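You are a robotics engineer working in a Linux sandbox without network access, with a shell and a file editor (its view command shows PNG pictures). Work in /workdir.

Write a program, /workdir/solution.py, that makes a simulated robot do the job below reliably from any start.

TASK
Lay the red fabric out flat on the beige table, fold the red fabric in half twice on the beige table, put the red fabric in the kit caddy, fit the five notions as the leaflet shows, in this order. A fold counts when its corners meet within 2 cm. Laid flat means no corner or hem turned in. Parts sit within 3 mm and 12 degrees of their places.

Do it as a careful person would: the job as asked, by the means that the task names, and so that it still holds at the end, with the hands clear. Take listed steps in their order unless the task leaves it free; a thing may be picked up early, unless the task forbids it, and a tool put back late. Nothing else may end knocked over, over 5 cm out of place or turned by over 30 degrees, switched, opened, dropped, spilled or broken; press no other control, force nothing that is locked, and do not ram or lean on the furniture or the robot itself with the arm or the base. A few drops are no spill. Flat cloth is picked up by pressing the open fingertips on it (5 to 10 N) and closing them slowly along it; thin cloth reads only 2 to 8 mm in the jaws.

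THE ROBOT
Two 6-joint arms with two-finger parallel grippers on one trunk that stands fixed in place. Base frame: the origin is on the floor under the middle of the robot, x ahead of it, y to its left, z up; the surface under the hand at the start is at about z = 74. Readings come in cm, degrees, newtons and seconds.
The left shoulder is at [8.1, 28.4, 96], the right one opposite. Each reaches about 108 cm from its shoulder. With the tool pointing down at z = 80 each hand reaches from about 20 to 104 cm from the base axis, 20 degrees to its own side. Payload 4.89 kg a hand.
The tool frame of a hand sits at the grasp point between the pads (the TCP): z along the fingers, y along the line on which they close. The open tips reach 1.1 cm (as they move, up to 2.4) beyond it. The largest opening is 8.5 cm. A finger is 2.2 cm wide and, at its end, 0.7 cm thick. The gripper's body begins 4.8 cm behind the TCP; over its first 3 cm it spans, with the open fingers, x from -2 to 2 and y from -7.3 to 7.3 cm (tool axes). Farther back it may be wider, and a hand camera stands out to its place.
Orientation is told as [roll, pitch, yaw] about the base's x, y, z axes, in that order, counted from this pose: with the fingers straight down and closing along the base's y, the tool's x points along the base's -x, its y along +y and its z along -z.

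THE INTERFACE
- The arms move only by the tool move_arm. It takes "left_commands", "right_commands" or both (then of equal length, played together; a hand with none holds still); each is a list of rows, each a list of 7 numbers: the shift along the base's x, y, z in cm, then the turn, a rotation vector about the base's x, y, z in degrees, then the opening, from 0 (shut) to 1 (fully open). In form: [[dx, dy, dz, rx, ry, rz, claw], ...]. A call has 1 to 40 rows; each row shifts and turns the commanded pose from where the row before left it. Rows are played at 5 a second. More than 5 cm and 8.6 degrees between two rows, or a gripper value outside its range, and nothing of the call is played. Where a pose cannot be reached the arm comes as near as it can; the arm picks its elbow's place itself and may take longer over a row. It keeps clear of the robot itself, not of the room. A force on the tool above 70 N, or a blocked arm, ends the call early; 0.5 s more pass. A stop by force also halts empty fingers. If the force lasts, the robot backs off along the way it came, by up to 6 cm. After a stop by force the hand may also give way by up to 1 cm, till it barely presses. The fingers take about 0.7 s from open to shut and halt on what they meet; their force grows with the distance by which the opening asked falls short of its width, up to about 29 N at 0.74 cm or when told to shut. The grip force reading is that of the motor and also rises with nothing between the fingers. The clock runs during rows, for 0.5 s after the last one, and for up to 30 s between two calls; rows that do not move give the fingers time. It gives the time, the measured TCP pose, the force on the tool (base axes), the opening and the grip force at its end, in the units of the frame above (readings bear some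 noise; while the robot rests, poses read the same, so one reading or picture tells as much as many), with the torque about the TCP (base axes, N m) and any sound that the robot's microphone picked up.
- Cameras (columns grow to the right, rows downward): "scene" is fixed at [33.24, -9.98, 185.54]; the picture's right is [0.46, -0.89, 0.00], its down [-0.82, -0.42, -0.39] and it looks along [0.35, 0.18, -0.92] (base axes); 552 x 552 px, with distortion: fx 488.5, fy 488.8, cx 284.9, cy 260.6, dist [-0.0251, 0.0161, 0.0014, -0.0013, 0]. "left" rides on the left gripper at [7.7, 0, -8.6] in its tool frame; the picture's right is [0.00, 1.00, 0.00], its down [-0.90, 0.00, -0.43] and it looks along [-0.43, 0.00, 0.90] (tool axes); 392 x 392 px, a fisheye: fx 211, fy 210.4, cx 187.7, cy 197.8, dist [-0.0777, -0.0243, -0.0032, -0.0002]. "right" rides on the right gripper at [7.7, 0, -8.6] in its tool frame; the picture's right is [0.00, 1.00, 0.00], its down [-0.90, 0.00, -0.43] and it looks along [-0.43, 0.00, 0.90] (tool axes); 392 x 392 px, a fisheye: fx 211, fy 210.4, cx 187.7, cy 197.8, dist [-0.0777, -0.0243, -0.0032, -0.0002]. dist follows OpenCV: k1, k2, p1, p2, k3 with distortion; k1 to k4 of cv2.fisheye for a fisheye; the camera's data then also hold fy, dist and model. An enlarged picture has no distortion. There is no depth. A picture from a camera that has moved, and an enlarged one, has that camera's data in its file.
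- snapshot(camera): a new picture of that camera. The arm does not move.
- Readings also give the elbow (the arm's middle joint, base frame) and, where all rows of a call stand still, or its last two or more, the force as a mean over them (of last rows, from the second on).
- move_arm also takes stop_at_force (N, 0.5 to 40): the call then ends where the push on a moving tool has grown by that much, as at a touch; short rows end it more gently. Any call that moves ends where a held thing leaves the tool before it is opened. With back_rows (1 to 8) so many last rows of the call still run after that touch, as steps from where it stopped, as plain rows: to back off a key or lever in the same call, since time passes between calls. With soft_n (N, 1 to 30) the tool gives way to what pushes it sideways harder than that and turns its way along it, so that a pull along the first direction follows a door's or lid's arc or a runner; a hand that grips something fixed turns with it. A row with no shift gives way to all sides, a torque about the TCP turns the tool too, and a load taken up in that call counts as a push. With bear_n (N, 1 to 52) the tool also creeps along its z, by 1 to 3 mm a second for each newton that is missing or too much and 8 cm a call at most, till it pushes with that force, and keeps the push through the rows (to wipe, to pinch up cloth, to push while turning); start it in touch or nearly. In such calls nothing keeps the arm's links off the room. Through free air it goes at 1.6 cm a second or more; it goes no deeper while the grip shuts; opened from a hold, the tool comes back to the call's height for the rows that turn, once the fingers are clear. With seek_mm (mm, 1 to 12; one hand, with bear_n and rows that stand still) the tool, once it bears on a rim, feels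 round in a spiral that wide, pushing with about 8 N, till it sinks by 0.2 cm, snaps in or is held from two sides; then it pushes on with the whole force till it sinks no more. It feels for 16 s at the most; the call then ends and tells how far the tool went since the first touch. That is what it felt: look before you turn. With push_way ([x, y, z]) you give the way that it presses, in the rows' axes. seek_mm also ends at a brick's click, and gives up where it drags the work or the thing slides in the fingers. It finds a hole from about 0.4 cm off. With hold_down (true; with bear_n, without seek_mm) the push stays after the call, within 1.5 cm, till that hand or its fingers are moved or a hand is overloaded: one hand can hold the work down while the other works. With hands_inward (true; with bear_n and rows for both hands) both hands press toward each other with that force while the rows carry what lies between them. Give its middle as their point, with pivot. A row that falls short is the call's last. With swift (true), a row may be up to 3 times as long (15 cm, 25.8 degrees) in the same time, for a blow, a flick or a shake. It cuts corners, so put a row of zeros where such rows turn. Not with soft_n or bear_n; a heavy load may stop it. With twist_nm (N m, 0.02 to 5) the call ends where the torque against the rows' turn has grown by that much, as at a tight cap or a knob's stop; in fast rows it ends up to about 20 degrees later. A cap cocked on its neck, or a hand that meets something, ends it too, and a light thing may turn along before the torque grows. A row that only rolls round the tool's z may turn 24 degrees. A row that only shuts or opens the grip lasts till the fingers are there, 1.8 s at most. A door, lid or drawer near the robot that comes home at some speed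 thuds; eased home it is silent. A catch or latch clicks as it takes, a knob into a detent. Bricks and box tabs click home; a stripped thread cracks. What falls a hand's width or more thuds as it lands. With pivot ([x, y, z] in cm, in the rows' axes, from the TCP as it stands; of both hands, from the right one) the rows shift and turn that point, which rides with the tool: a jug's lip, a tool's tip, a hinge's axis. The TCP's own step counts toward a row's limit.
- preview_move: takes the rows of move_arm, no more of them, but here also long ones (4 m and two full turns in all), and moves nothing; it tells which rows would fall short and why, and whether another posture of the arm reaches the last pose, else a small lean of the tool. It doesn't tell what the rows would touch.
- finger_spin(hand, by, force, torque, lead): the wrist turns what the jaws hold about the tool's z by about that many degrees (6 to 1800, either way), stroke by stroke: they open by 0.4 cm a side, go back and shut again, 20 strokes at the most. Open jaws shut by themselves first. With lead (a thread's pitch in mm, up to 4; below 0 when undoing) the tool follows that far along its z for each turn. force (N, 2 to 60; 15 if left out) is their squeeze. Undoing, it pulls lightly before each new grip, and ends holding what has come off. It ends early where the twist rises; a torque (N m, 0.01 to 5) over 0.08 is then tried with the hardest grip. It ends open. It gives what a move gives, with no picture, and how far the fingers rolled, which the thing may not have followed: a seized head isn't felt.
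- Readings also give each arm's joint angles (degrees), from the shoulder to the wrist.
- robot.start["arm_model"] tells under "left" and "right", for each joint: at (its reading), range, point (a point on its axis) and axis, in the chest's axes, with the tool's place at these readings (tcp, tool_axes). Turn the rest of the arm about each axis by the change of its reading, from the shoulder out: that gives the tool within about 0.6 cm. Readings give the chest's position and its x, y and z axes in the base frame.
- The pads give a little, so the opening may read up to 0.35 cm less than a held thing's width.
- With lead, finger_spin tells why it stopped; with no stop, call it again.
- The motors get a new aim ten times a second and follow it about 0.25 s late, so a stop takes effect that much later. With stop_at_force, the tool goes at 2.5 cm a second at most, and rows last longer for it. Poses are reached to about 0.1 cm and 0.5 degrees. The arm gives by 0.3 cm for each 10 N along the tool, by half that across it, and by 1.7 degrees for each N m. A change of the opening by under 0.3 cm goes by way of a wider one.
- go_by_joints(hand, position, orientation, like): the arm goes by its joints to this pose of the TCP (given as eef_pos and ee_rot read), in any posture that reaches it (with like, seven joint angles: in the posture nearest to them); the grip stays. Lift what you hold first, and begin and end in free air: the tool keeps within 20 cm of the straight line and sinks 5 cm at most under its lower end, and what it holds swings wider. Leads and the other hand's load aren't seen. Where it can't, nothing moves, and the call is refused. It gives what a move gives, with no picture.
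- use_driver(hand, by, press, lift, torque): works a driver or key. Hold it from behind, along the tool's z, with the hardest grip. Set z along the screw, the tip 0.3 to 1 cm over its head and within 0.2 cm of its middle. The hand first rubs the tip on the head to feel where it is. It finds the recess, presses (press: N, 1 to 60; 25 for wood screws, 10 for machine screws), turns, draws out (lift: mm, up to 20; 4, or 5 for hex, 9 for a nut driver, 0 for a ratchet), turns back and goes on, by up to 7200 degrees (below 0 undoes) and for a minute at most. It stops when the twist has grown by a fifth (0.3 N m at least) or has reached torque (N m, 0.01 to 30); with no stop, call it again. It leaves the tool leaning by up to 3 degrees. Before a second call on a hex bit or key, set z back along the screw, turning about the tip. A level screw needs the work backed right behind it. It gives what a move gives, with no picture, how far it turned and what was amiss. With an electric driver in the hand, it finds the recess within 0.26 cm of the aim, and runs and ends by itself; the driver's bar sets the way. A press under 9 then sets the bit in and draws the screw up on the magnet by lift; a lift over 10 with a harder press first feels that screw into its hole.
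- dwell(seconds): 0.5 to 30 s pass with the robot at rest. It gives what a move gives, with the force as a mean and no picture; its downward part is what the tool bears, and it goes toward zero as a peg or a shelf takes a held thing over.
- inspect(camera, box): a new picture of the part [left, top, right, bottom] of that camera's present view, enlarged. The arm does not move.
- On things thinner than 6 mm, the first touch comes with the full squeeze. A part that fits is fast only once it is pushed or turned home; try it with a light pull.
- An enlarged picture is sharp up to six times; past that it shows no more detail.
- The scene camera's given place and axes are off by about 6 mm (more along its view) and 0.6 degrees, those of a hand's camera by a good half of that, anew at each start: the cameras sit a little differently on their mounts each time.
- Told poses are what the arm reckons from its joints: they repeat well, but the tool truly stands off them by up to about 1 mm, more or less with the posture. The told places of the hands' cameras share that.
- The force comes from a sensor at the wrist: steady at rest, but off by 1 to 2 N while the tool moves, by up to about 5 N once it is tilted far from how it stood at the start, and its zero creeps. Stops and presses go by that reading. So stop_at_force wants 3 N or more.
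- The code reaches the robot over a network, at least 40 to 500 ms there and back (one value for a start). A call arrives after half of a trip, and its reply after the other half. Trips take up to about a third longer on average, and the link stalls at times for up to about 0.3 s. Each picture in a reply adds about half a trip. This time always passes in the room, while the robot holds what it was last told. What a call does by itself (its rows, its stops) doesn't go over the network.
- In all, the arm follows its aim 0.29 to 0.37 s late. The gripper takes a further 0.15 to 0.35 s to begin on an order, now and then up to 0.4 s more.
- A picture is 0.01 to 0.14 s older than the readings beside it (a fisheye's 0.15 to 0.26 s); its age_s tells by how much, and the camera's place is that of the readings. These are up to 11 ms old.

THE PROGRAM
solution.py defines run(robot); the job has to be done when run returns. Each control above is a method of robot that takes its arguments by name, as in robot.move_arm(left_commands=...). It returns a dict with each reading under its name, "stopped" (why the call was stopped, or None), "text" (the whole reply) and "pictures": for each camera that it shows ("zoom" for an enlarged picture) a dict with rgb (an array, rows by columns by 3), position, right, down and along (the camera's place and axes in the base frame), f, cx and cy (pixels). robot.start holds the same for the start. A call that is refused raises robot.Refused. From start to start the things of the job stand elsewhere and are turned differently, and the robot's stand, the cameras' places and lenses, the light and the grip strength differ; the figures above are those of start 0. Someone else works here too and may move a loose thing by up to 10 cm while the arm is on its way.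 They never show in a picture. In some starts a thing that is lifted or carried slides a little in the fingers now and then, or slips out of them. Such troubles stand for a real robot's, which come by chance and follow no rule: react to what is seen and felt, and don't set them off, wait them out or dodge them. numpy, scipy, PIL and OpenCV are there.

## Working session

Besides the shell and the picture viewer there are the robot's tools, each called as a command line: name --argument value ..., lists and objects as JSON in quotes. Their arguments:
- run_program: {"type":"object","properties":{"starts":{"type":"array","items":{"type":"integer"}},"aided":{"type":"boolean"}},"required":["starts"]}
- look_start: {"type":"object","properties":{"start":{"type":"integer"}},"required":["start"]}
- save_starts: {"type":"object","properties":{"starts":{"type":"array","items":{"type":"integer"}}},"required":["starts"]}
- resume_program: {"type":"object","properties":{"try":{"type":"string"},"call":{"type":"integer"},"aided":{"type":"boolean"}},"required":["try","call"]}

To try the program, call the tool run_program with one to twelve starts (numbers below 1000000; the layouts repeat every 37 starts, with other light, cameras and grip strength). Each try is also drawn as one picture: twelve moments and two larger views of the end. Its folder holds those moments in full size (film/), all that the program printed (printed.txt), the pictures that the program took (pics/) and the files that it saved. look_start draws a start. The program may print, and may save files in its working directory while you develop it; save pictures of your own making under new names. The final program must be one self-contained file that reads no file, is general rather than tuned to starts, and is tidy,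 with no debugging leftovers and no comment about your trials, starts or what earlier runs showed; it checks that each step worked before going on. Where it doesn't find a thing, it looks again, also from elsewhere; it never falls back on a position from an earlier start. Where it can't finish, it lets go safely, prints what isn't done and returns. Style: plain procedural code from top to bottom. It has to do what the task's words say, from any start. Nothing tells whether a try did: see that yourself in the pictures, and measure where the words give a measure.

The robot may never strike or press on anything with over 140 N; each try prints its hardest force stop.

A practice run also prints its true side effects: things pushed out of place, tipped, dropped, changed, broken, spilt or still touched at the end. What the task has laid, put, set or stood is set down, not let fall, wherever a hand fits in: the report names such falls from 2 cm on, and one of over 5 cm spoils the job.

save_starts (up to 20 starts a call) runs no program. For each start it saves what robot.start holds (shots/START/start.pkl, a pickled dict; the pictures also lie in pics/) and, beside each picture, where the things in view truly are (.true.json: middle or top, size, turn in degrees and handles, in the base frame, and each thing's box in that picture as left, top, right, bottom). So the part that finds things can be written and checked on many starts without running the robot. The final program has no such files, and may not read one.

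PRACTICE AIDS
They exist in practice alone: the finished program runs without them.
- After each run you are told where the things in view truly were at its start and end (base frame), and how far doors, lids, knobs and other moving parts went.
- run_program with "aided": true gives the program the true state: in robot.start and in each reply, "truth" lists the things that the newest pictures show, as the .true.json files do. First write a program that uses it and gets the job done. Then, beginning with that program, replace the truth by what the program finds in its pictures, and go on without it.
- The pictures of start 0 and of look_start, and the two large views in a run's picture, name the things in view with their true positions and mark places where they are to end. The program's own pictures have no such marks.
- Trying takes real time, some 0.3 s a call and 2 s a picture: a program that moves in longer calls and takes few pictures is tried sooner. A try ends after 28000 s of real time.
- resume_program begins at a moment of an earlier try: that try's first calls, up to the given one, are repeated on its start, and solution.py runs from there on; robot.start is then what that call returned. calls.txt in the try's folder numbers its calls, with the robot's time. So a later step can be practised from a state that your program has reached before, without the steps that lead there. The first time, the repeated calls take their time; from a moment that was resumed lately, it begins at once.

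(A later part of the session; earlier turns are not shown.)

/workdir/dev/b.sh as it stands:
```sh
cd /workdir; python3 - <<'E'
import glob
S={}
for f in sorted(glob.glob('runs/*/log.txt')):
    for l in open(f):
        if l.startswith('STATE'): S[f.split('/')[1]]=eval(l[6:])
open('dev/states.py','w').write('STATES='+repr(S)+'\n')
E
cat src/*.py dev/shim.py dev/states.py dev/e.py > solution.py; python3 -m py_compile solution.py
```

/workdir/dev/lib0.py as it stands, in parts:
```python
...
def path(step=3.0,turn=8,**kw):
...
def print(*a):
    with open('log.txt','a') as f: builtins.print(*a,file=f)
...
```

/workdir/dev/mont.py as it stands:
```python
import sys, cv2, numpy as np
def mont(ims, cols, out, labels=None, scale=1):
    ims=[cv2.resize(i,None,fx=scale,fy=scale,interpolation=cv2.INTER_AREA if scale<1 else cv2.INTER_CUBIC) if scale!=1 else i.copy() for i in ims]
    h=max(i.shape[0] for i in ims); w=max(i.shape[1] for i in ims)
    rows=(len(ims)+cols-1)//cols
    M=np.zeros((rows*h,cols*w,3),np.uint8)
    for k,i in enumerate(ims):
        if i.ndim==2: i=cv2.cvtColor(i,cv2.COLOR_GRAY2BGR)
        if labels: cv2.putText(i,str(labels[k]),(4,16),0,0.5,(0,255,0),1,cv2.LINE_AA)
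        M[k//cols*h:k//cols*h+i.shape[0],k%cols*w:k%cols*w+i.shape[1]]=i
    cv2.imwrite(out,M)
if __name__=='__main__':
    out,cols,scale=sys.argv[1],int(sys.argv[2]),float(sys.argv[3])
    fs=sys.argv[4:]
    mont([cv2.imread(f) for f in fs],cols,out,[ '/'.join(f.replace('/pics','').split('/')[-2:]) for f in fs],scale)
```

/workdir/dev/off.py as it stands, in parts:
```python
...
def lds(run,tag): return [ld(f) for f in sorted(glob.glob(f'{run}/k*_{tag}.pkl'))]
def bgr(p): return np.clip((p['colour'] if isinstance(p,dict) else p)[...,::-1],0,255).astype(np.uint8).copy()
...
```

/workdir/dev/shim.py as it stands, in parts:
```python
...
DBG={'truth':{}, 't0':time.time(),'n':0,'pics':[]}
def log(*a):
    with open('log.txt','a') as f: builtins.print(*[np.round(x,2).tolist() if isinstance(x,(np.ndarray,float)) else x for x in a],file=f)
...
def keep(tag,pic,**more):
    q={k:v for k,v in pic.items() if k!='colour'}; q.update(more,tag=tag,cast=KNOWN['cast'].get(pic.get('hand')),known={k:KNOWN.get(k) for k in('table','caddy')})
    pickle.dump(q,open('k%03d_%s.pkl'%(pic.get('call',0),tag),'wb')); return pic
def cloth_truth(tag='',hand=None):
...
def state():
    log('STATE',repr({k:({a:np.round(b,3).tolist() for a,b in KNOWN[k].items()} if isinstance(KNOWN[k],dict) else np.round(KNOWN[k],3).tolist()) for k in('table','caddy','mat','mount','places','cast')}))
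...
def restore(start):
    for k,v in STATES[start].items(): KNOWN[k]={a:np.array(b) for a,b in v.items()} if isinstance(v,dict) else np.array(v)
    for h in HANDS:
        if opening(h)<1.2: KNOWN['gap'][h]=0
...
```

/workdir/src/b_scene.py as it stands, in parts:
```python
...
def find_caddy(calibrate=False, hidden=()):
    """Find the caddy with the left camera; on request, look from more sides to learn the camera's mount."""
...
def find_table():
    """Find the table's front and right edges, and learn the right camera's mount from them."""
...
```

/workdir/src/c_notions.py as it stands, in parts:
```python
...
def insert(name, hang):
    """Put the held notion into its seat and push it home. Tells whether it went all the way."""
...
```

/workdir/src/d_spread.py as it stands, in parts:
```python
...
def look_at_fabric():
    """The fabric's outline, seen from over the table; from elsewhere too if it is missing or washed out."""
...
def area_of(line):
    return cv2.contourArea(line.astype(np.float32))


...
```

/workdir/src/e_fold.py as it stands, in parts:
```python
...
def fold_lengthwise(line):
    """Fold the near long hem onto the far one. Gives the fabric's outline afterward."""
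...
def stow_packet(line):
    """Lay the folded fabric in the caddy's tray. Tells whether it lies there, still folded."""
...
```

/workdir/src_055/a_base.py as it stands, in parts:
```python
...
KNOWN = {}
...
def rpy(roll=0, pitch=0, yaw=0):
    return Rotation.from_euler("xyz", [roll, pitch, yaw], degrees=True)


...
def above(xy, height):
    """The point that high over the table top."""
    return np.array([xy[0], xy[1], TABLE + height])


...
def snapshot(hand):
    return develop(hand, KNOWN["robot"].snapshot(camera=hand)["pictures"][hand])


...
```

View /workdir/v/a.png

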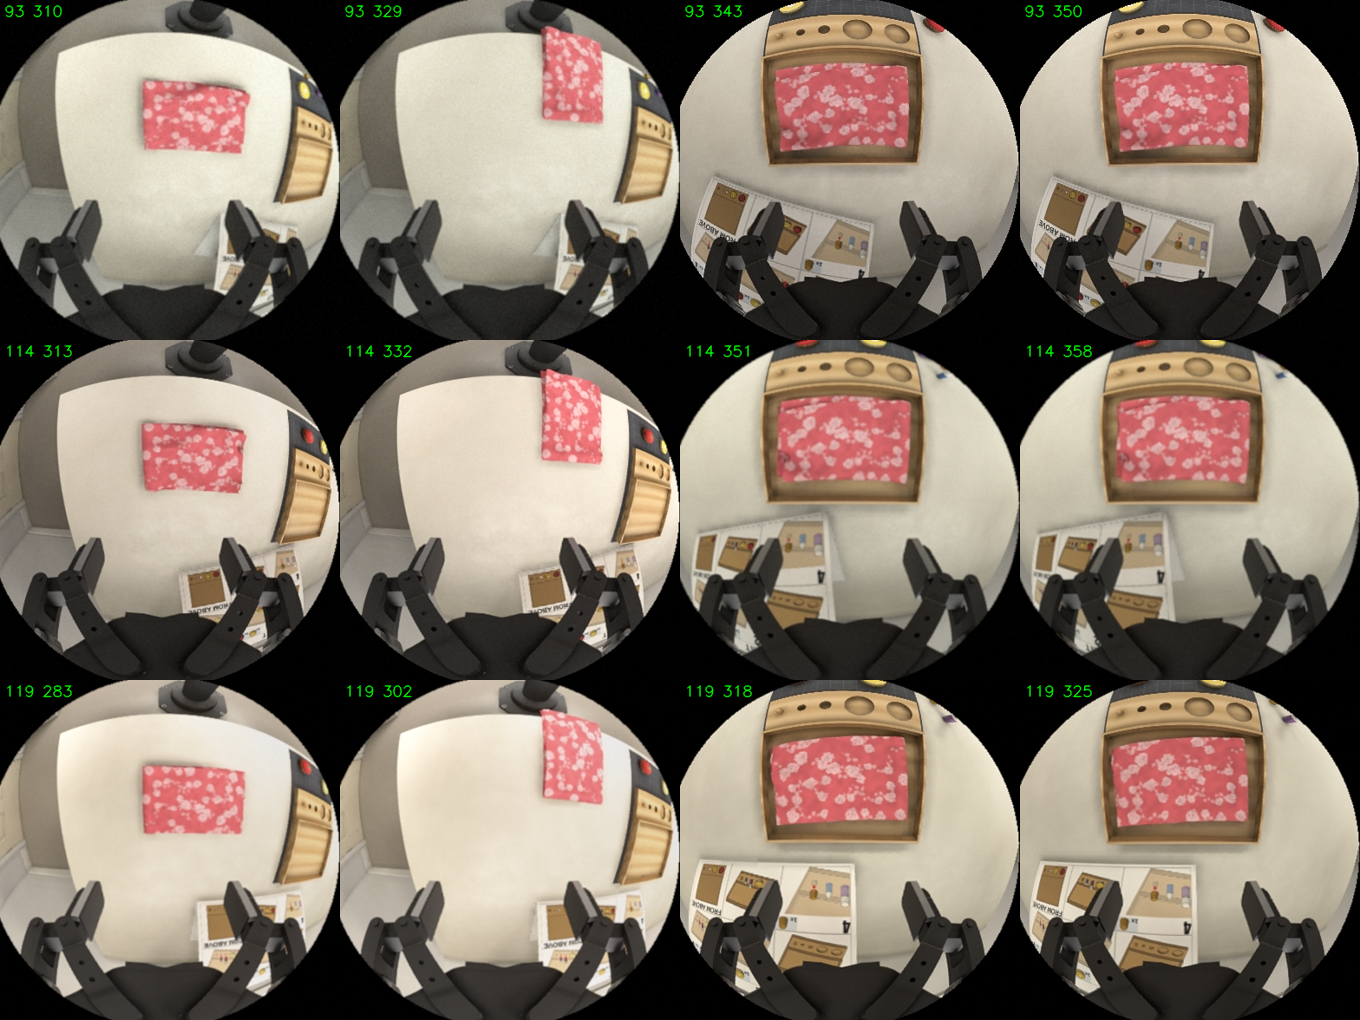

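```bash
cd /workdir && cat > dev/st.py <<'E'
import glob,re,sys,numpy as np
np.set_printoptions(precision=1,suppress=True,linewidth=220)
# per run: offsets of NL, NR, FR corners from FL (in the strip frame x,y) at each stage of the last folding
def f(v): return '%4.1f,%4.1f'%tuple(v[:2])
for p in sys.argv[1:]:
  for fn in sorted(glob.glob('/workdir/runs/%s*/log.txt'%p)):
    L=open(fn).read().split('\n'); idx=[i for i,l in enumerate(L) if l.startswith('> spread_fabric')] or [0]
    for a,b in zip(idx,idx[1:]+[len(L)]):
        looks=[]; n=0
        for l in L[a:b]:
            if l.startswith('> scoop') and '-> True' in l: n+=1
            if l.startswith('> pinch'): break
            if l.startswith('TRUE look'): looks.append((n,np.array(eval(re.search(r'\[\[.*\]\]',l).group(0)))))
        if not n or not looks: continue
        C=looks[0][1]; o=np.argsort(-C[:,0]); FL,FR=sorted(o[:2],key=lambda i:-C[i,1]); NL,NR=sorted(o[2:],key=lambda i:-C[i,1])
        def mx(C): return max(np.linalg.norm(C[i]-C[j]) for i in range(4) for j in range(4))
        def rel(C,t): R=np.array([[np.cos(t),-np.sin(t)],[np.sin(t),np.cos(t)]]); return ' '.join(f((C[k]-C[FL])[:2]@R) for k in (NL,NR,FR))+' =%.1f'%mx(C)
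        s=fn.split('/')[3].replace('_start',':').ljust(8)
        one=[C for k,C in looks if k==1]; two=[C for k,C in looks if k==2]; three=[C for k,C in looks if k==3]
        if one: s+='F1 L%s R%s > L%s R%s'%(f(one[0][NL]-one[0][FL]),f(one[0][NR]-one[0][FR]),f(one[-1][NL]-one[-1][FL]),f(one[-1][NR]-one[-1][FR]))
        tb=[C for C in two if abs(C[FL,0]-one[-1][FL,0])<5]; tn=[C for C in two if abs(C[FL,0]-one[-1][FL,0])>=5]
        if tb: s+=' |F2 %.1f> %s'%(mx(tb[0]),rel(tb[-1],0))
        if tn: s+=' |turn %.1f'%mx(tn[-1])
        if three: s+=' |tray %.1f> %s'%(mx(three[0]),rel(three[-1],np.pi))
        print(s)
E
python3 dev/st.py 045 055
```

```text
045:39  F1 L 0.2,-0.5 R-0.7, 0.6 > L 0.2,-0.6 R-0.7, 0.6 |F2 1.0>  0.1,-0.6 -0.1, 0.0  0.5,-0.3 =0.7 |turn 1.1 |tray 1.1>  0.1,-0.3 -0.2,-0.2  0.7,-0.4 =1.0
045:40  F1 L-0.1, 0.0 R-0.6, 0.7 > L-0.5,-0.6 R-0.6, 0.4 |F2 1.2> -0.5,-0.6 -1.0, 0.5 -0.3, 0.2 =1.2 |turn 1.8 |tray 1.4> -0.4,-0.6 -1.1, 0.6 -0.0, 0.2 =1.5
045:43  F1 L-0.3, 0.0 R-0.2, 0.8 > L-0.3,-0.1 R-0.1, 0.8 |F2 0.8> -0.4, 0.0 -0.5, 0.0 -0.1, 0.1 =0.6 |turn 1.0 |tray 0.8> -0.2,-0.0 -0.2,-0.2  0.3,-0.2 =0.6
045:44  F1 L 0.1, 0.0 R-0.4, 0.8 > L 0.1,-0.1 R-0.4, 0.2 |F2 1.8>  0.1,-0.1 -0.4,-0.6  0.0,-0.7 =1.0 |turn 1.3 |tray 1.6>  0.2, 0.0  0.1,-0.7  0.7,-1.2 =1.4
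045:45  F1 L-1.2, 0.3 R-0.3, 1.0 > L-1.3, 0.3 R-0.3, 0.9 |F2 1.4> -1.3, 0.4 -0.6, 0.1 -0.2, 0.2 =1.4 |turn 1.5 |tray 1.4> -1.4, 0.4 -0.7,-0.2 -0.1,-0.1 =1.5
045:47  F1 L-0.5,-1.4 R 0.3,-0.2 > L-0.2,-1.0 R-0.1, 0.2 |F2 1.3> -0.2,-0.6 -0.8, 0.2 -0.2,-0.7 =1.1 |turn 1.5 |tray 0.8>  0.1,-0.6 -0.3,-0.2  0.2,-0.8 =0.8
045:51  F1 L-0.6,-0.3 R-0.5, 0.7 > L-0.6,-0.4 R-0.4, 0.7 |F2 1.8> -0.7,-0.3 -0.6, 0.2 -0.3,-0.1 =1.4 |turn 1.5 |tray 1.6> -0.8,-0.3 -1.2,-0.2 -0.2,-0.7 =1.4
045:52  F1 L-1.1,-0.8 R-0.4,-0.1 > L-0.8,-0.5 R-0.5, 0.1 |F2 4.2> -0.8,-0.2 -0.3, 0.4 -1.4,-3.0 =3.6 |turn 3.6 |tray 3.7> -0.3,-0.4  0.1,-0.2 -0.8,-3.2 =3.3
045:54  F1 L-0.4,-1.0 R-1.0, 1.0 > L-0.4,-1.0 R-1.1, 0.5 |F2 2.1> -0.5,-0.8 -1.0,-0.2  0.7,-0.8 =2.1 |turn 2.1 |tray 2.1> -0.4,-0.6 -0.6,-0.6  1.1,-1.3 =2.2
045:55  F1 L-0.8,-0.5 R-0.7, 0.7 > L-0.8,-0.3 R-0.7, 0.2 |F2 2.2> -0.8,-0.3 -1.3, 0.1 -0.6,-0.6 =2.1 |turn 2.7 |tray 2.1> -0.7,-0.2 -1.0,-0.2 -0.1,-0.7 =2.0
045:56  F1 L-0.6, 0.3 R-2.1, 3.8 > L-0.7, 0.3 R-2.2, 3.5 |F2 4.0> -0.6, 0.4 -3.0,-2.7 -1.0, 0.4 =4.0 |turn 4.0 |tray 4.5> -0.7, 0.3 -2.9,-3.4 -0.7,-0.5 =4.5
055:74  F1 L-0.5,-0.5 R 0.0, 0.3 > L-0.4,-0.5 R 0.1, 0.2 |F2 0.7> -0.6,-0.3 -0.4, 0.0 -0.3,-0.4 =0.7 |turn 0.7 |tray 1.1> -0.6,-0.3 -0.1,-0.6  0.2,-1.0 =1.1
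055:76  F1 L 0.3,-0.5 R-0.1, 0.0 > L 0.3,-0.4 R-0.2, 0.0 |F2 1.1>  0.2,-0.3 -0.1, 0.4  0.3,-0.3 =1.1 |turn 1.3 |tray 1.3>  0.2,-0.2 -0.0, 0.3  0.5,-0.4 =1.3
055:77  F1 L-1.1, 0.0 R 0.5, 0.8 > L-1.0, 0.0 R 0.4, 0.6 |F2 1.1> -1.1, 0.1 -0.5,-0.1 -0.6,-0.2 =1.1 |turn 1.3 |tray 1.1> -0.8,-0.0 -0.1,-0.2 -0.2,-0.4 =0.9
055:78  F1 L 0.3,-0.3 R 0.2, 0.4 > L 0.4,-0.3 R 0.2, 0.4 |F2 1.0>  0.2,-0.2 -0.3, 0.2  0.1,-0.6 =0.9 |turn 0.9 |tray 0.9>  0.2,-0.1 -0.2,-0.1  0.3,-0.8 =0.9
055:79  F1 L-0.4,-0.5 R-0.8, 0.4 > L-0.4,-0.4 R-0.9, 0.2 |F2 1.0> -0.4,-0.3 -0.9,-0.2 -0.1,-0.5 =1.0 |turn 1.3 |tray 1.2> -0.3,-0.3 -0.7,-0.3  0.3,-0.7 =1.1
055:82  F1 L 0.3,-0.5 R 0.4, 0.1 > L 0.3,-0.4 R 0.3, 0.1 |F2 1.2>  0.3,-0.3  0.0, 0.8  0.0, 0.0 =1.2 |turn 1.2 |tray 1.1>  0.1,-0.3 -0.0, 0.8  0.2,-0.1 =1.2
055:83  F1 L-0.3, 0.2 R 2.2, 1.4 > L-0.4, 0.3 R 2.9, 1.4
055:83  F1 L-0.5,-0.6 R 0.1, 0.2 > L-0.5,-0.6 R 0.1, 0.1 |F2 1.7> -0.6,-0.5  0.1, 0.4 -0.2,-0.9 =1.3 |turn 1.4 |tray 1.5> -0.4,-0.3  0.5, 0.1  0.7,-1.4 =1.6
055:85  F1 L 0.3,-0.1 R-0.2, 0.3 > L 0.3, 0.0 R-0.1, 0.3 |F2 1.5>  0.1, 0.4  0.3,-0.6  0.5,-1.2 =1.7 |turn 1.6 |tray 1.6>  0.2, 0.4  0.5,-0.7  0.7,-1.1 =1.6
055:86  F1 L 0.1, 0.0 R 0.1, 0.8 > L 0.0, 0.0 R 0.1, 0.8 |F2 1.0> -0.1, 0.2 -0.4,-0.4 -0.3,-0.5 =0.9 |turn 1.2 |tray 1.0> -0.0, 0.3 -0.2,-0.4 -0.1,-0.6 =1.0
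055:87  F1 L-0.7,-0.1 R 0.2, 0.9 > L-0.6, 0.0 R 0.2, 0.8 |F2 0.8> -0.7, 0.1  0.0, 0.0 -0.1, 0.1 =0.8 |turn 0.9 |tray 1.3> -0.6,-0.1  0.3,-0.7  0.4,-0.7 =1.2
055:89  F1 L-0.8,-0.5 R-0.5, 1.7 > L-1.0,-0.3 R-0.9, 1.2 |F2 2.1> -0.9,-0.3 -1.7,-1.2 -0.5,-0.8 =2.1 |turn 2.1 |tray 2.3> -0.5,-0.4 -0.3,-0.9  0.1,-1.2 =1.6
055:90  F1 L-0.2,-0.1 R-1.1, 0.5 > L-0.2,-0.1 R-1.1, 0.4 |F2 1.1> -0.2,-0.1 -0.9, 0.3  0.0, 0.1 =1.0 |turn 1.2 |tray 1.2> -0.1,-0.2 -0.8,-0.2  0.1,-0.4 =1.0
```

```bash
cd /workdir && python3 - <<'E'
import cv2,glob,sys
sys.path.insert(0,'dev')
from mont import mont
ims=[];lab=[]
for s,items in ((93,((278,(95,80,315,190)),(310,(150,70,310,190)),(343,(95,55,280,190)),(350,(95,55,280,190)))),(114,((281,(95,80,315,190)),(313,(150,70,310,190)),(351,(95,55,280,190)),(358,(95,55,280,190))))):
    for n,(a,b,c,d) in items:
        im=cv2.imread(glob.glob(f'runs/059_start{s}/pics/{n}_*.png')[0])[b:d,a:c]; im=cv2.resize(im,None,fx=600/(c-a),fy=600/(c-a),interpolation=cv2.INTER_CUBIC)
        im=cv2.copyMakeBorder(im,0,max(0,450-len(im)),0,0,0)[:450,:600]
        if n not in (343,351): ims.append(cv2.resize(im,(460,345))); lab.append(f'{s} {n}')
mont(ims,3,'v/a.png',lab)
E
```

```text
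(no output)
```

View /workdir/v/a.png

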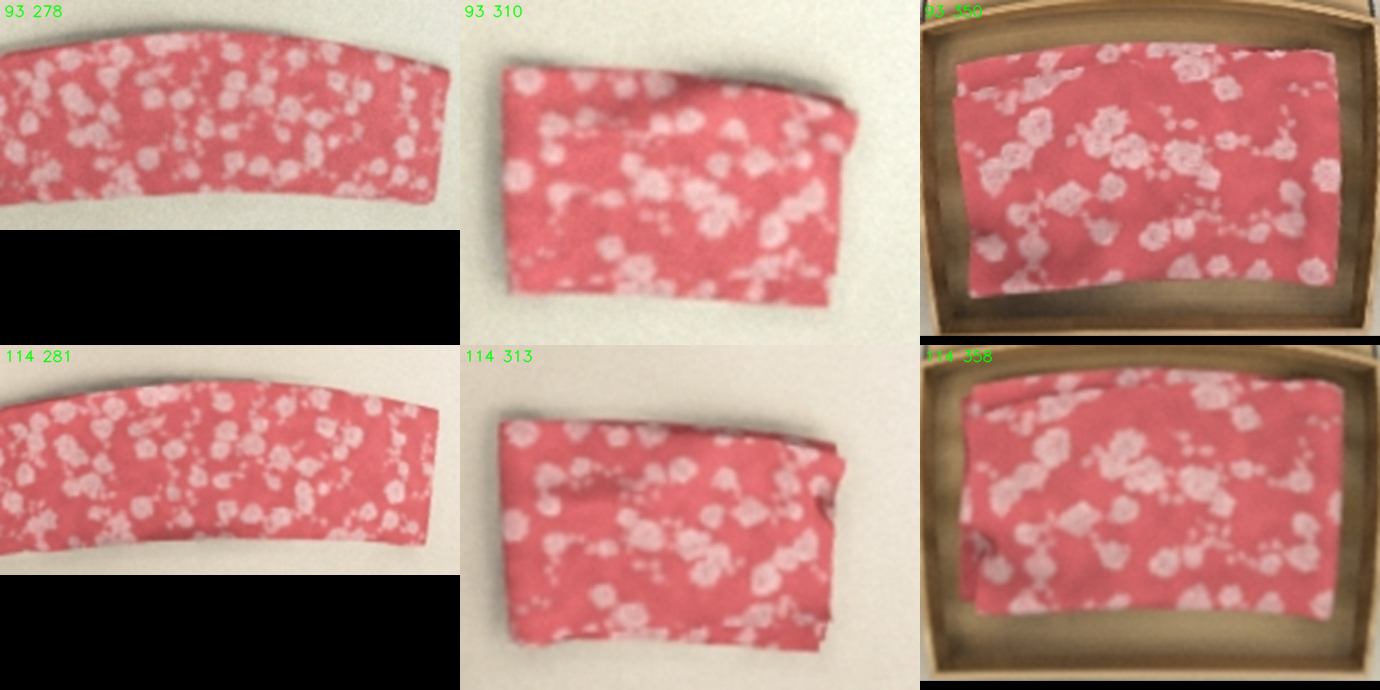

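```bash
cd /workdir && cat > dev/cn.py <<'E'
import sys,glob,os
# picture number -> call number
run=sys.argv[1]; P=[os.path.basename(f)[:-4] for f in sorted(glob.glob(f'/workdir/runs/{run}/pics/*.png'),key=lambda f:int(os.path.basename(f).split('_')[0])) if '/000_' not in f]
C=[l.split() for l in open(f'/workdir/runs/{run}/calls.txt') if l.split()[-1] in('snapshot','inspect')]
print(len(P),len(C),*['%s=#%s'%(p,c[0]) for p,c in zip(P,C[-len(P):]) if p.split('_')[0] in sys.argv[2:]])
E
python3 dev/cn.py 059_start119 283 302 318; python3 dev/cn.py 059_start114 219 223 235 267;  python3 dev/cn.py 059_start93 219 232 264
cat > dev/e.py <<'E'
_mv=move
def watch():
    global move
    def move(ways,*a,**k):
        r=_mv(ways,*a,**k); h=list(ways)[-1]; keep('w',snapshot(h)); cloth_truth('w#%d'%DBG['n']); return r
def experiment(robot):
    t=KNOWN['readings']['time_s']
    find_caddy(calibrate=True); KNOWN['mat']=KNOWN['caddy'][1]; move({"left": [(above(KNOWN["caddy"], 30), rpy())]}); find_table(); state()
    line=look_at_fabric()
    watch()
    if area_of(line)>900: fold_lengthwise(line)
    else: stow_packet(line)
E
bash dev/b.sh
```

```text
78 78 283_right=#242 302_right=#260 318_left=#274
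93 93 219_right=#181 223_left=#185 235_right=#196 267_right=#226
80 80 219_right=#181 232_right=#193 264_right=#223
```

```bash
cd /workdir && sed -i 's/    else: stow_packet(line)/    else:\n        globals()["slide"]=lambda *a:None; stow_packet(line)/' dev/e.py && bash dev/b.sh
```

```text
(no output)
```

resume_program --try "059_start119" --call 260 --aided true

```text
start 119: the program ran to its end; ended at 668 s after 89 calls; force stops 0; side effects: none; picture: runs/061_start119/film.png
truly, at the start (base frame, cm): red fabric middle [64.7, -17.1, 76.2], its own corners [[71.7, -20.7, 76.1], [62.6, -6.5, 75.9], [66.2, -20.0, 78.2], [62.7, -33.9, 74.1]], 20% lying open; beige table top [86.5, 27.0, 74.0], turned 90.0 degrees; kit caddy top [75.3, 30.0, 75.1], turned -90.0 degrees; fabric glue pen middle [57.6, 51.7, 77.6], turned 114.0 degrees; round tape measure middle [50.8, 35.8, 75.4], turned -90.0 degrees; brass thimble middle [52.3, 49.6, 75.1], turned 129.0 degrees; pincushion middle [48.6, 20.6, 76.3], turned -22.0 degrees; chalk liner middle [45.7, 44.4, 77.3], turned 100.0 degrees; black class mat middle [66.0, 30.0, 74.1], turned -90.0 degrees; kit caddy middle [71.2, 30.0, 76.0], turned -90.0 degrees
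truly, at the end (base frame, cm): red fabric middle [75.6, 28.1, 75.6], its own corners [[68.3, 18.0, 76.6], [69.9, 17.1, 75.6], [69.2, 17.0, 76.4], [68.6, 17.1, 76.3]], 26% lying open; beige table top [86.5, 27.0, 74.0], turned 90.0 degrees; kit caddy top [75.4, 30.0, 75.1], turned -90.0 degrees; fabric glue pen middle [57.6, 51.7, 77.6], turned 114.0 degrees; round tape measure middle [50.8, 35.8, 75.4], turned -90.0 degrees; brass thimble middle [52.3, 49.6, 75.1], turned 129.0 degrees; pincushion middle [48.6, 20.6, 76.3], turned -22.0 degrees; chalk liner middle [45.7, 44.4, 77.3], turned 100.0 degrees; kit caddy middle [71.2, 30.0, 76.0], turned -90.0 degrees; black class mat middle [66.0, 30.0, 74.1], turned -90.0 degrees; leaflet middle [101.1, 11.4, 87.3], turned -90.0 degrees
```

resume_program --try "059_start114" --call 185 --aided true

```text
start 114: the program ran to its end; ended at 625 s after 136 calls; force stops 0; side effects: none; picture: runs/062_start114/film.png
truly, at the start (base frame, cm): red fabric middle [64.8, -15.5, 76.2], its own corners [[72.5, -21.1, 74.3], [65.8, -5.1, 74.6], [66.6, -17.4, 78.7], [63.1, -31.7, 74.1]], 21% lying open; beige table top [86.5, 22.0, 74.0], turned 90.0 degrees; kit caddy top [75.3, 25.0, 75.1], turned -90.0 degrees; fabric glue pen middle [50.3, 44.6, 75.0], turned -166.0 degrees; round tape measure middle [50.8, 30.8, 75.4], turned -90.0 degrees; brass thimble middle [52.3, 47.8, 75.1], turned 164.0 degrees; pincushion middle [50.8, 17.9, 76.3], turned -90.0 degrees; chalk liner middle [52.9, 0.9, 77.0], turned 167.0 degrees; black class mat middle [66.0, 25.0, 74.1], turned -90.0 degrees; kit caddy middle [71.2, 25.0, 76.0], turned -90.0 degrees
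truly, at the end (base frame, cm): red fabric middle [64.1, -22.2, 74.2], its own corners [[70.2, -45.2, 74.1], [70.9, 0.4, 74.1], [70.8, 0.7, 74.3], [72.8, -44.1, 74.1]], 51% lying open; beige table top [86.5, 22.0, 74.0], turned 90.0 degrees; kit caddy top [75.3, 25.0, 75.1], turned -90.0 degrees; fabric glue pen middle [50.3, 44.6, 75.0], turned -166.0 degrees; round tape measure middle [50.8, 30.8, 75.4], turned -90.0 degrees; brass thimble middle [52.3, 47.8, 75.1], turned 164.0 degrees; pincushion middle [50.8, 17.9, 76.3], turned -90.0 degrees; chalk liner middle [57.3, 45.0, 77.0], turned 167.0 degrees; black class mat middle [66.0, 25.0, 74.1], turned -90.0 degrees; kit caddy middle [71.2, 25.0, 76.0], turned -90.0 degrees
```

```bash
cd /workdir; for r in 061_start119 062_start114; do sed -n '/^STATE/,$p' runs/$r/log.txt | grep -v -E "preview|STATE" | sed -E 's/ (30|21|32|01|31|02):[0-9.]+//g; s/ F\[[^]]*\]//g; s/stopped in.*/STOP/' | cut -c1-150 | tail -n +8; done
```

```text
  #59 t=613 l6 [60.76, 40.74, 86.01] [-0.1, 0.0, 89.8] o8.48
TRUE w#60 [[41.4, 4.2, 74.0], [41.5, 3.9, 72.1], [41.0, 4.0, 73.5], [40.8, 4.1, 73.5]] 0.26 75.7
> find_caddy #61 t613 -> None [-10.44, -0.03, 0.06]
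  #62 t=618 l13 [55.63, 33.09, 104.02] [0.3, 0.1, 0.4] o8.48 r13 [65.65, -19.0, 104.02] [0.0, 0.0, 0.1] o8.52
TRUE w#63 [[41.4, 4.2, 74.0], [41.5, 3.9, 72.1], [41.0, 4.0, 73.5], [40.8, 4.1, 73.5]] 0.26 75.7
  #65 t=620 r3 [65.71, -18.92, 104.03] [0.1, 0.0, 0.1] o8.48
TRUE w#66 [[41.4, 4.2, 74.0], [41.5, 3.9, 72.1], [41.0, 4.0, 73.5], [40.8, 4.1, 73.5]] 0.26 75.7
TRUE look#67 area 353 [[41.4, 4.2, 74.0], [41.5, 3.9, 72.1], [41.0, 4.0, 73.5], [40.8, 4.1, 73.5]] 0.26 75.7
  #68 t=624 r9 [55.59, -52.82, 104.03] [0.0, 0.1, -0.4] o8.52
TRUE w#69 [[41.4, 4.2, 74.0], [41.5, 3.9, 72.1], [41.0, 4.0, 73.5], [40.8, 4.1, 73.5]] 0.26 75.7
  #71 t=629 l20 [40.48, -0.93, 80.35] [44.8, 0.2, -90.1] o6.00
TRUE w#72 [[41.4, 4.2, 74.0], [41.5, 3.9, 72.1], [41.0, 4.0, 73.5], [40.8, 4.1, 73.5]] 0.26 75.7
  #73 t=634 l18 [44.75, -0.93, 78.22] [45.2, -0.1, -90.2] o6.00
TRUE w#74 [[42.0, 3.9, 76.8], [41.7, 3.2, 74.6], [41.5, 3.7, 76.3], [41.2, 3.8, 76.4]] 0.25 78.0
  #75 t=638 l12 [42.24, -0.88, 76.55] [45.3, -0.1, -89.8] o0.44
TRUE w#76 [[41.6, 4.0, 77.7], [41.5, 1.8, 73.5], [40.7, 3.7, 77.0], [40.8, 4.0, 77.5]] 0.25 77.8
> scoop #76 t638 {'left': ['..', '..']} -> True 
  #77 t=647 l40 [68.79, 22.89, 103.28] [-0.4, -0.2, -39.3] o0.40
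  #78 t=656 l40 [73.41, 20.59, 78.33] [32.2, -0.1, 0.4] o0.40
TRUE w#79 [[68.4, 20.3, 79.6], [70.3, 19.3, 75.7], [68.8, 19.3, 79.0], [68.5, 19.5, 79.7]] 0.24 79.9
  #80 t=659 l4 [73.41, 20.58, 78.4] [32.2, -0.1, 0.4] o2.08
TRUE w#81 [[68.4, 18.9, 78.6], [70.9, 18.4, 75.1], [69.0, 18.0, 78.5], [68.6, 18.2, 79.0]] 0.25 79.5
  #82 t=663 l13 [73.39, 17.75, 88.23] [32.2, -0.1, 0.4] o2.08
TRUE w#83 [[68.3, 18.0, 76.6], [69.9, 17.1, 75.6], [69.2, 17.0, 76.4], [68.6, 17.1, 76.3]] 0.26 77.5
  #84 t=664 l1 [73.4, 17.75, 89.98] [32.2, -0.1, 0.4] o2.08
TRUE w#85 [[68.3, 18.0, 76.6], [69.9, 17.1, 75.6], [69.2, 17.0, 76.4], [68.6, 17.1, 76.3]] 0.26 77.5
  #87 t=667 l7 [81.36, 29.99, 97.1] [0.1, 0.0, 0.0] o8.48
TRUE w#88 [[68.3, 18.0, 76.6], [69.9, 17.1, 75.6], [69.2, 17.0, 76.4], [68.6, 17.1, 76.3]] 0.26 77.5
TRUE look#89 area 351 [[68.3, 18.0, 76.6], [69.9, 17.1, 75.6], [69.2, 17.0, 76.4], [68.6, 17.1, 76.3]] 0.26 77.5
> lies_in_tray #89 t667 .. -> False 
> lies_in_tray #89 t667 .. -> False 
real 957.84 sim 667.0
TRUE w#55 [[75.9, -44.6, 74.1], [75.7, 0.9, 74.1], [46.0, 0.5, 74.4], [46.6, -44.6, 74.6]] 1.0 74.6
  #56 t=512 l9 [50.1, -1.52, 76.52] [0.0, -0.2, -44.9] o0.00 STOP
TRUE w#57 [[75.9, -44.6, 74.1], [75.7, 0.9, 74.1], [46.0, 0.5, 74.5], [46.6, -44.6, 74.6]] 1.0 74.6
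  #58 t=516 r11 [50.46, -42.57, 77.84] [0.0, 0.1, 45.0] o0.00
TRUE w#59 [[75.9, -44.6, 74.1], [75.7, 0.9, 74.1], [46.0, 0.5, 74.5], [46.6, -44.6, 74.6]] 1.0 74.6
  #60 t=519 r10 [50.49, -42.69, 76.52] [0.0, 0.1, 44.9] o0.00 STOP
TRUE w#61 [[75.9, -44.6, 74.1], [75.7, 0.9, 74.1], [46.0, 0.5, 74.5], [46.6, -44.6, 74.6]] 1.0 74.6
  #62 t=522 l9 [45.47, -0.84, 76.51] [0.0, -0.5, -45.4] o0.00 r9 [45.48, -42.82, 76.48] [-0.3, -0.3, 44.5] o0.00
TRUE w#63 [[71.0, -44.4, 74.1], [71.2, 0.7, 74.1], [41.4, 1.0, 73.5], [41.6, -44.6, 73.9]] 0.99 74.5
  #64 t=525 l4 [45.4, -0.8, 76.81] [0.0, -0.5, -45.4] o3.00 r4 [45.39, -42.85, 76.71] [-0.1, 0.2, 44.5] o3.00
TRUE w#65 [[70.7, -44.5, 74.1], [71.1, 0.8, 74.1], [41.3, 0.7, 73.6], [41.3, -44.2, 73.7]] 0.98 74.5
  #66 t=527 l2 [45.38, -0.78, 80.73] [0.0, -0.5, -45.4] o3.00 r2 [45.38, -42.84, 80.72] [-0.1, 0.2, 44.5] o3.00
TRUE w#67 [[70.7, -44.5, 74.1], [71.1, 0.8, 74.1], [41.2, 0.7, 73.7], [41.4, -44.2, 73.5]] 0.98 74.5
  #68 t=530 l11 [55.43, 28.14, 104.05] [0.0, 0.3, -0.1] o8.49 r11 [45.43, -42.86, 90.04] [0.1, -0.1, 44.5] o3.00
TRUE w#69 [[70.7, -44.5, 74.1], [71.1, 0.8, 74.1], [41.2, 0.7, 73.7], [41.4, -44.2, 73.5]] 0.98 74.5
  #71 t=534 r9 [65.43, -23.83, 103.92] [-0.2, 0.1, -0.3] o8.52
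TRUE w#72 [[70.7, -44.5, 74.1], [71.1, 0.8, 74.1], [41.2, 0.7, 73.7], [41.4, -44.2, 73.5]] 0.98 74.5
TRUE look#73 area 1317 [[70.7, -44.5, 74.1], [71.1, 0.8, 74.1], [41.2, 0.7, 73.7], [41.4, -44.2, 73.5]] 0.98 74.5
  #74 t=538 l9 [55.46, 28.11, 104.03] [-0.4, 0.0, -0.2] o8.49 r9 [55.51, -57.93, 103.97] [0.1, 0.3, 0.3] o8.52
TRUE w#75 [[70.7, -44.5, 74.1], [71.1, 0.8, 74.1], [41.2, 0.7, 73.7], [41.4, -44.2, 73.5]] 0.98 74.5
  #95 t=551 l20 [40.35, -2.32, 80.34] [45.1, -0.3, -89.8] o6.00 r20 [41.13, -41.16, 80.31] [-39.1, 37.3, 63.6] o6.03
TRUE w#96 [[70.7, -44.5, 74.1], [71.1, 0.8, 74.1], [41.2, 0.7, 73.7], [41.4, -44.2, 73.5]] 0.98 74.5
  #97 t=556 l18 [44.63, -2.33, 78.25] [44.9, 0.1, -89.8] o6.00 r18 [45.4, -41.28, 78.13] [-39.2, 38.0, 63.6] o6.03
TRUE w#98 [[70.7, -44.5, 74.1], [71.1, 0.8, 74.1], [42.0, 0.6, 76.6], [42.9, -44.1, 76.7]] 0.97 76.7
  #99 t=560 l12 [42.14, -2.41, 76.36] [45.0, -0.2, -90.4] o0.15 r12 [42.55, -40.88, 76.87] [-39.5, 37.7, 63.0] o0.24
TRUE w#100 [[69.2, -45.1, 74.1], [70.7, 0.5, 74.1], [41.6, 0.3, 76.8], [43.3, -43.7, 75.7]] 0.96 76.8
> scoop #100 t560 {'left': ['..', '..'], 'right': ['..', '..']} -> True 
  #101 t=567 l29 [68.89, -2.39, 77.07] [-19.8, 0.1, -90.1] o0.15 r29 [68.06, -40.84, 77.24] [-0.1, 44.8, 89.8] o0.24
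TRUE w#102 [[69.9, -45.0, 74.1], [70.9, 0.3, 74.1], [69.2, 0.3, 77.7], [68.1, -43.7, 75.9]] 0.5 77.7
  #103 t=570 l4 [68.89, -2.39, 77.08] [-19.8, 0.1, -90.1] o2.07 r4 [68.06, -40.84, 77.25] [-0.2, 44.8, 89.7] o2.16
TRUE w#104 [[69.9, -45.0, 74.1], [70.9, 0.4, 74.1], [70.3, 0.4, 76.3], [68.5, -43.6, 77.0]] 0.5 77.0
  #105 t=574 l10 [72.95, -2.36, 82.74] [-19.8, 0.1, -90.1] o2.07 r10 [72.03, -40.83, 82.94] [-0.2, 44.8, 89.7] o2.16
TRUE w#106 [[69.9, -45.0, 74.1], [70.9, 0.4, 74.1], [70.9, 0.6, 74.4], [71.6, -43.5, 74.1]] 0.51 75.5
  #107 t=578 l16 [55.4, 28.14, 104.04] [-0.1, 0.1, 0.1] o8.52 r16 [72.06, -40.85, 90.01] [0.2, 45.0, 90.1] o2.16
TRUE w#108 [[69.9, -45.0, 74.1], [70.9, 0.4, 74.1], [70.9, 0.6, 74.4], [71.6, -43.5, 74.1]] 0.51 75.5
  #110 t=584 r19 [65.42, -23.85, 103.99] [0.0, -0.1, 0.1] o8.49
TRUE w#111 [[69.9, -45.0, 74.1], [70.9, 0.4, 74.1], [70.9, 0.6, 74.4], [71.6, -43.5, 74.1]] 0.51 75.5
TRUE look#112 area 683 [[69.9, -45.0, 74.1], [70.9, 0.4, 74.1], [70.9, 0.6, 74.4], [71.6, -43.5, 74.1]] 0.51 75.5
  #113 t=588 r9 [55.44, -57.88, 103.93] [0.2, -0.2, 0.1] o8.49
TRUE w#114 [[69.9, -45.0, 74.1], [70.9, 0.4, 74.1], [70.9, 0.6, 74.4], [71.6, -43.5, 74.1]] 0.51 75.5
  #115 t=592 l14 [67.45, -2.19, 77.76] [-0.3, 0.0, -44.0] o0.00
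TRUE w#116 [[69.9, -45.0, 74.1], [70.9, 0.4, 74.1], [70.9, 0.6, 74.4], [71.6, -43.5, 74.1]] 0.51 75.5
  #117 t=595 l9 [67.56, -2.18, 76.59] [-0.3, 0.0, -44.0] o0.00 STOP
TRUE w#118 [[69.9, -45.0, 74.1], [70.9, 0.4, 74.1], [70.8, 0.7, 74.4], [71.6, -43.5, 74.1]] 0.51 75.5
  #119 t=599 r11 [68.04, -41.84, 77.74] [0.1, -0.1, 45.7] o0.00
TRUE w#120 [[69.9, -45.0, 74.1], [70.9, 0.4, 74.1], [70.8, 0.7, 74.4], [71.6, -43.5, 74.1]] 0.51 75.5
  #121 t=602 r9 [68.04, -41.85, 76.57] [0.1, -0.1, 45.7] o0.00 STOP
TRUE w#122 [[69.9, -45.0, 74.1], [70.9, 0.4, 74.1], [70.8, 0.7, 74.3], [71.6, -43.5, 74.1]] 0.51 75.5
  #123 t=606 r13 [70.23, -43.97, 76.53] [0.0, -0.1, 45.7] o0.00
TRUE w#124 [[70.2, -45.2, 74.0], [70.9, 0.4, 74.1], [70.8, 0.7, 74.3], [73.0, -44.1, 74.1]] 0.51 75.5
  #125 t=610 l8 [67.47, -2.2, 77.77] [0.1, 0.0, -44.0] o0.00
TRUE w#126 [[70.2, -45.2, 74.0], [70.9, 0.4, 74.1], [70.8, 0.7, 74.3], [73.0, -44.1, 74.1]] 0.51 75.5
  #127 t=612 l9 [67.5, -2.2, 76.62] [0.1, 0.0, -44.0] o0.00 STOP
TRUE w#128 [[70.2, -45.2, 74.0], [70.9, 0.4, 74.1], [70.8, 0.7, 74.4], [73.0, -44.1, 74.1]] 0.51 75.5
  #129 t=617 l13 [69.62, -0.08, 76.54] [0.1, 0.0, -44.0] o0.00
TRUE w#130 [[70.2, -45.2, 74.0], [70.9, 0.4, 74.0], [70.8, 0.7, 74.1], [73.0, -44.1, 74.1]] 0.51 75.5
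  #131 t=621 l11 [55.44, 28.15, 103.86] [-0.1, 0.0, -0.2] o8.52 r11 [70.25, -43.97, 89.95] [0.1, -0.1, 45.7] o0.00
TRUE w#132 [[70.2, -45.2, 74.1], [70.9, 0.4, 74.1], [70.8, 0.7, 74.3], [72.8, -44.1, 74.1]] 0.51 75.5
  #134 t=624 r8 [65.48, -23.84, 103.99] [-0.2, 0.2, 0.1] o8.52
TRUE w#135 [[70.2, -45.2, 74.1], [70.9, 0.4, 74.1], [70.8, 0.7, 74.3], [72.8, -44.1, 74.1]] 0.51 75.5
TRUE look#136 area 692 [[70.2, -45.2, 74.1], [70.9, 0.4, 74.1], [70.8, 0.7, 74.3], [72.8, -44.1, 74.1]] 0.51 75.5
real 892.96 sim 624.1
```

```bash
cd /workdir && cat > dev/rg.py <<'E'
import glob,re,sys,numpy as np
D=[]
for p in sys.argv[1:]:
  for fn in sorted(glob.glob('/workdir/runs/%s*/log.txt'%p)):
    L=open(fn).read().split('\n')
    def C(l): return np.array(eval(re.search(r'\[\[.*\]\]',l).group(0)))
    for i,l in enumerate(L):
        if l.startswith('> scoop') and "'left'" in l and "'right'" in l and '-> True' in l:
            A=C([m for m in L[:i] if m.startswith('TRUE look')][-1]); post=[C(m) for m in L[i:] if m.startswith('TRUE look')]
            j=[k for k,m in enumerate(L[i:]) if m.startswith('> has_size')]; E=C([m for m in L[:i+j[0] if j else None] if m.startswith('TRUE look')][-1]); B=post[0]
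            arc=[m for m in L[i:] if m.startswith('  #')][0]; g=re.findall(r' [lr]\d+ (\[.*?\]) (\[.*?\]) F\[.*?\] o([\d.]+)',arc)
            o=np.argsort(-A[:,0]); FL,FR=sorted(o[:2],key=lambda i:-A[i,1]); NL,NR=sorted(o[2:],key=lambda i:-A[i,1]); s=fn.split('/')[3].replace('_start',':').ljust(8)
            for (F,N),q in zip(((FL,NL),(FR,NR)),g):
                d=A[F]-B[F]; e=B[N]-B[F]; e2=E[N]-E[F]; s+=' | d %4.1f,%4.1f e %4.1f,%4.1f > %4.1f z%4.1f o%s %-16s'%(*d[:2],*e[:2],e2[0],A[N,2]-74,q[2],np.round(eval(q[1])).astype(int).tolist()); D.append((d[0],e[0],e2[0]))
            print(s)
D=np.array(D)
for k in (1,2): c=np.polyfit(D[:,0],D[:,k],1); print(c,D[:,k].std(),(D[:,k]-np.polyval(c,D[:,0])).std())
E
python3 dev/rg.py 055 062
```

```text
055:74   | d -0.9, 0.2 e -0.5,-0.5 > -0.5 z-0.3 o0.16 [-21, 14, -95]   | d  0.0, 0.1 e  0.0, 0.3 >  0.1 z-0.8 o0.16 [11, 30, 96]    
055:76   | d  0.0, 0.0 e  0.3,-0.5 >  0.3 z-0.3 o0.16 [-20, 0, -90]    | d -0.1,-0.1 e -0.1, 0.0 > -0.2 z 0.2 o0.16 [20, 0, 90]     
055:77   | d -0.5, 0.2 e -1.1, 0.0 > -1.0 z-0.1 o0.17 [-20, 0, -90]    | d  0.3, 0.1 e  0.5, 0.8 >  0.5 z-1.1 o0.17 [14, 44, 100]   
055:78   | d  0.1,-0.1 e  0.3,-0.3 >  0.3 z-0.3 o0.16 [-20, 0, -90]    | d -0.2, 0.0 e  0.2, 0.4 >  0.2 z-1.1 o0.16 [27, 42, 109]   
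055:79   | d -0.1, 0.0 e -0.4,-0.5 > -0.4 z-0.5 o0.17 [-20, 0, -90]    | d -0.3,-0.1 e -0.8, 0.4 > -0.8 z-1.1 o0.20 [20, 0, 90]     
055:82   | d  0.1,-0.1 e  0.3,-0.5 >  0.3 z-0.4 o0.15 [-20, 0, -90]    | d  0.2, 0.1 e  0.4, 0.1 >  0.4 z-0.3 o0.15 [14, 44, 99]    
055:83   | d -0.5, 0.6 e -0.3, 0.2 > -0.4 z-0.5 o0.16 [-20, 0, -90]    | d  1.3, 0.8 e  2.2, 1.4 >  2.9 z-0.7 o0.20 [0, 45, 90]     
055:83   | d -0.1, 0.1 e -0.5,-0.6 > -0.6 z-0.6 o0.16 [-20, 0, -90]    | d -0.5, 0.1 e  0.1, 0.2 >  0.1 z-1.1 o0.16 [0, 45, 90]     
055:85   | d -0.3, 0.1 e  0.3,-0.1 >  0.3 z-0.1 o0.16 [-20, 0, -90]    | d -0.1, 0.1 e -0.2, 0.3 > -0.1 z-0.9 o0.16 [21, 14, 95]    
055:86   | d -0.1, 0.0 e  0.1, 0.0 >  0.0 z 0.2 o0.16 [-20, 0, -90]    | d -0.3, 0.0 e  0.1, 0.8 >  0.1 z-0.7 o0.21 [23, 28, 101]   
055:87   | d -0.3, 0.2 e -0.7,-0.1 > -0.7 z-0.3 o0.15 [-20, 0, -90]    | d  0.5, 0.3 e  0.2, 0.9 >  0.2 z 0.5 o0.15 [0, 45, 90]     
055:89   | d -0.4, 0.1 e -0.8,-0.5 > -0.9 z-0.4 o0.16 [-20, 0, -90]    | d  0.1, 0.2 e -0.5, 1.7 > -0.9 z-0.3 o0.16 [23, 28, 101]   
055:90   | d  0.0, 0.0 e -0.2,-0.1 > -0.2 z 1.2 o0.15 [-23, -28, -79]  | d -0.5,-0.2 e -1.1, 0.5 > -1.1 z-0.1 o0.15 [20, 0, 90]     
062:114  | d  0.2, 0.4 e  0.0, 0.2 > -0.1 z-0.3 o0.15 [-20, 0, -90]    | d  0.8, 0.5 e  1.7, 1.5 >  2.6 z-0.5 o0.24 [0, 45, 90]     
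[1.35095078 0.05934004] 0.7040969755796485 0.40344857594940403
[1.68008949 0.11029083] 0.8870956969291449 0.5214785871983243
```

```bash
cd /workdir && cp -r src src_059 && cat > dev/watch.py <<'E'
_mv=move
def watch():
    global move
    def move(ways,*a,**k):
        r=_mv(ways,*a,**k); h=list(ways)[-1]; keep('w',snapshot(h)); cloth_truth('w#%d'%DBG['n']); return r
def unwatch():
    global move
    move=_mv
E
cat dev/watch.py >> dev/shim.py
cat > dev/w.sh <<'E'
grep -v -E "preview|STATE" /workdir/runs/$1/log.txt | sed -E 's/ (30|21|32|01|31|02):[0-9.]+//g; s/ F\[[^]]*\]//g; s/stopped in.*/STOP/' | grep -E "${2:-.}" | cut -c1-170
E
cat > dev/e.py <<'E'
OFF_MIDDLE=3.8
def experiment(robot):
    restore('061_start119'); line=look_at_fabric()
    globals()["slide"]=lambda *a:None; globals()["find_caddy"]=lambda *a:None
    sc=scoop
    def s2(w): watch(); return sc(w)
    globals()['scoop']=s2
    stow_packet(line)
E
bash dev/b.sh
```

```text
(no output)
```

resume_program --try "059_start119" --call 260 --aided true

```text
start 119: the program ran to its end; ended at 598 s after 31 calls; force stops 0; side effects: none; picture: runs/063_start119/film.png
truly, at the start (base frame, cm): red fabric middle [64.7, -17.1, 76.2], its own corners [[71.7, -20.7, 76.1], [62.6, -6.5, 75.9], [66.2, -20.0, 78.2], [62.7, -33.9, 74.1]], 20% lying open; beige table top [86.5, 27.0, 74.0], turned 90.0 degrees; kit caddy top [75.3, 30.0, 75.1], turned -90.0 degrees; fabric glue pen middle [57.6, 51.7, 77.6], turned 114.0 degrees; round tape measure middle [50.8, 35.8, 75.4], turned -90.0 degrees; brass thimble middle [52.3, 49.6, 75.1], turned 129.0 degrees; pincushion middle [48.6, 20.6, 76.3], turned -22.0 degrees; chalk liner middle [45.7, 44.4, 77.3], turned 100.0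 degrees; black class mat middle [66.0, 30.0, 74.1], turned -90.0 degrees; kit caddy middle [71.2, 30.0, 76.0], turned -90.0 degrees
truly, at the end (base frame, cm): red fabric middle [73.2, 28.3, 75.9], its own corners [[69.2, 17.3, 77.1], [69.4, 16.8, 75.1], [69.6, 16.8, 76.8], [69.2, 16.8, 77.4]], 25% lying open; beige table top [86.5, 27.0, 74.0], turned 90.0 degrees; kit caddy top [75.4, 30.0, 75.1], turned -90.0 degrees; fabric glue pen middle [57.6, 51.7, 77.6], turned 114.0 degrees; round tape measure middle [50.8, 35.8, 75.4], turned -90.0 degrees; brass thimble middle [52.3, 49.6, 75.1], turned 129.0 degrees; pincushion middle [48.6, 20.6, 76.3], turned -22.0 degrees; chalk liner middle [45.7, 44.4, 77.3], turned 100.0 degrees; kit caddy middle [71.2, 30.0, 76.0], turned -90.0 degrees; black class mat middle [66.0, 30.0, 74.1], turned -90.0 degrees; leaflet middle [101.1, 11.4, 87.3], turned -90.0 degrees
```

```bash
cd /workdir; bash dev/w.sh 063_start119 "^(TRUE|>|real|Trace|.*Error)" | uniq -f2; cat > dev/wv.py <<'E'
from off import *
# usage: wv.py cols size run tag first last
ims=[];lab=[]
for a in sys.argv[3:]:
    r,tag,lo,hi=a.split(':')
    for p in lds('/workdir/runs/'+r,tag)[int(lo):int(hi) or None]: s=int(sys.argv[2]); ims.append(cv2.resize(bgr(p),(s,s))); lab.append('%s #%d'%(r[:3],p['call']))
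mont(ims,int(sys.argv[1]),'/workdir/v/a.png',lab)
E
python3 dev/wv.py 5 280 061_start119:w:-7:-3 061_start119:fab:-1:0 063_start119:w:1:5 063_start119:fab:-1:0
```

```text
TRUE look#6 area 356 [[41.4, 4.2, 74.0], [41.5, 3.9, 72.1], [41.0, 4.0, 73.5], [40.8, 4.1, 73.5]] 0.26 75.7
TRUE w#14 [[41.4, 4.2, 74.0], [41.5, 3.9, 72.1], [41.0, 4.0, 73.5], [40.8, 4.1, 73.5]] 0.26 75.7
TRUE w#16 [[42.7, 3.8, 78.1], [42.3, 3.7, 75.6], [42.0, 3.6, 77.3], [41.9, 3.7, 77.8]] 0.25 78.2
TRUE w#18 [[42.0, 3.5, 77.8], [41.8, 3.5, 75.0], [41.5, 3.3, 77.4], [41.2, 3.5, 77.7]] 0.25 77.8
> scoop #18 t570 {'left': ['..', '..']} -> True 
TRUE w#21 [[69.0, 20.7, 79.6], [69.6, 20.4, 76.5], [69.6, 19.9, 79.4], [69.3, 19.7, 79.8]] 0.23 79.8
TRUE w#23 [[69.0, 19.7, 79.7], [69.2, 19.6, 76.5], [69.5, 19.4, 79.2], [69.3, 19.0, 79.7]] 0.24 79.7
TRUE w#25 [[69.2, 17.3, 77.1], [69.4, 16.8, 75.1], [69.6, 16.8, 76.8], [69.2, 16.8, 77.4]] 0.25 78.8
TRUE look#31 area 337 [[69.2, 17.3, 77.1], [69.4, 16.8, 75.1], [69.6, 16.8, 76.8], [69.2, 16.8, 77.4]] 0.25 78.8
> lies_in_tray #31 t598 .. -> False 
real 120.4 sim 597.6
```

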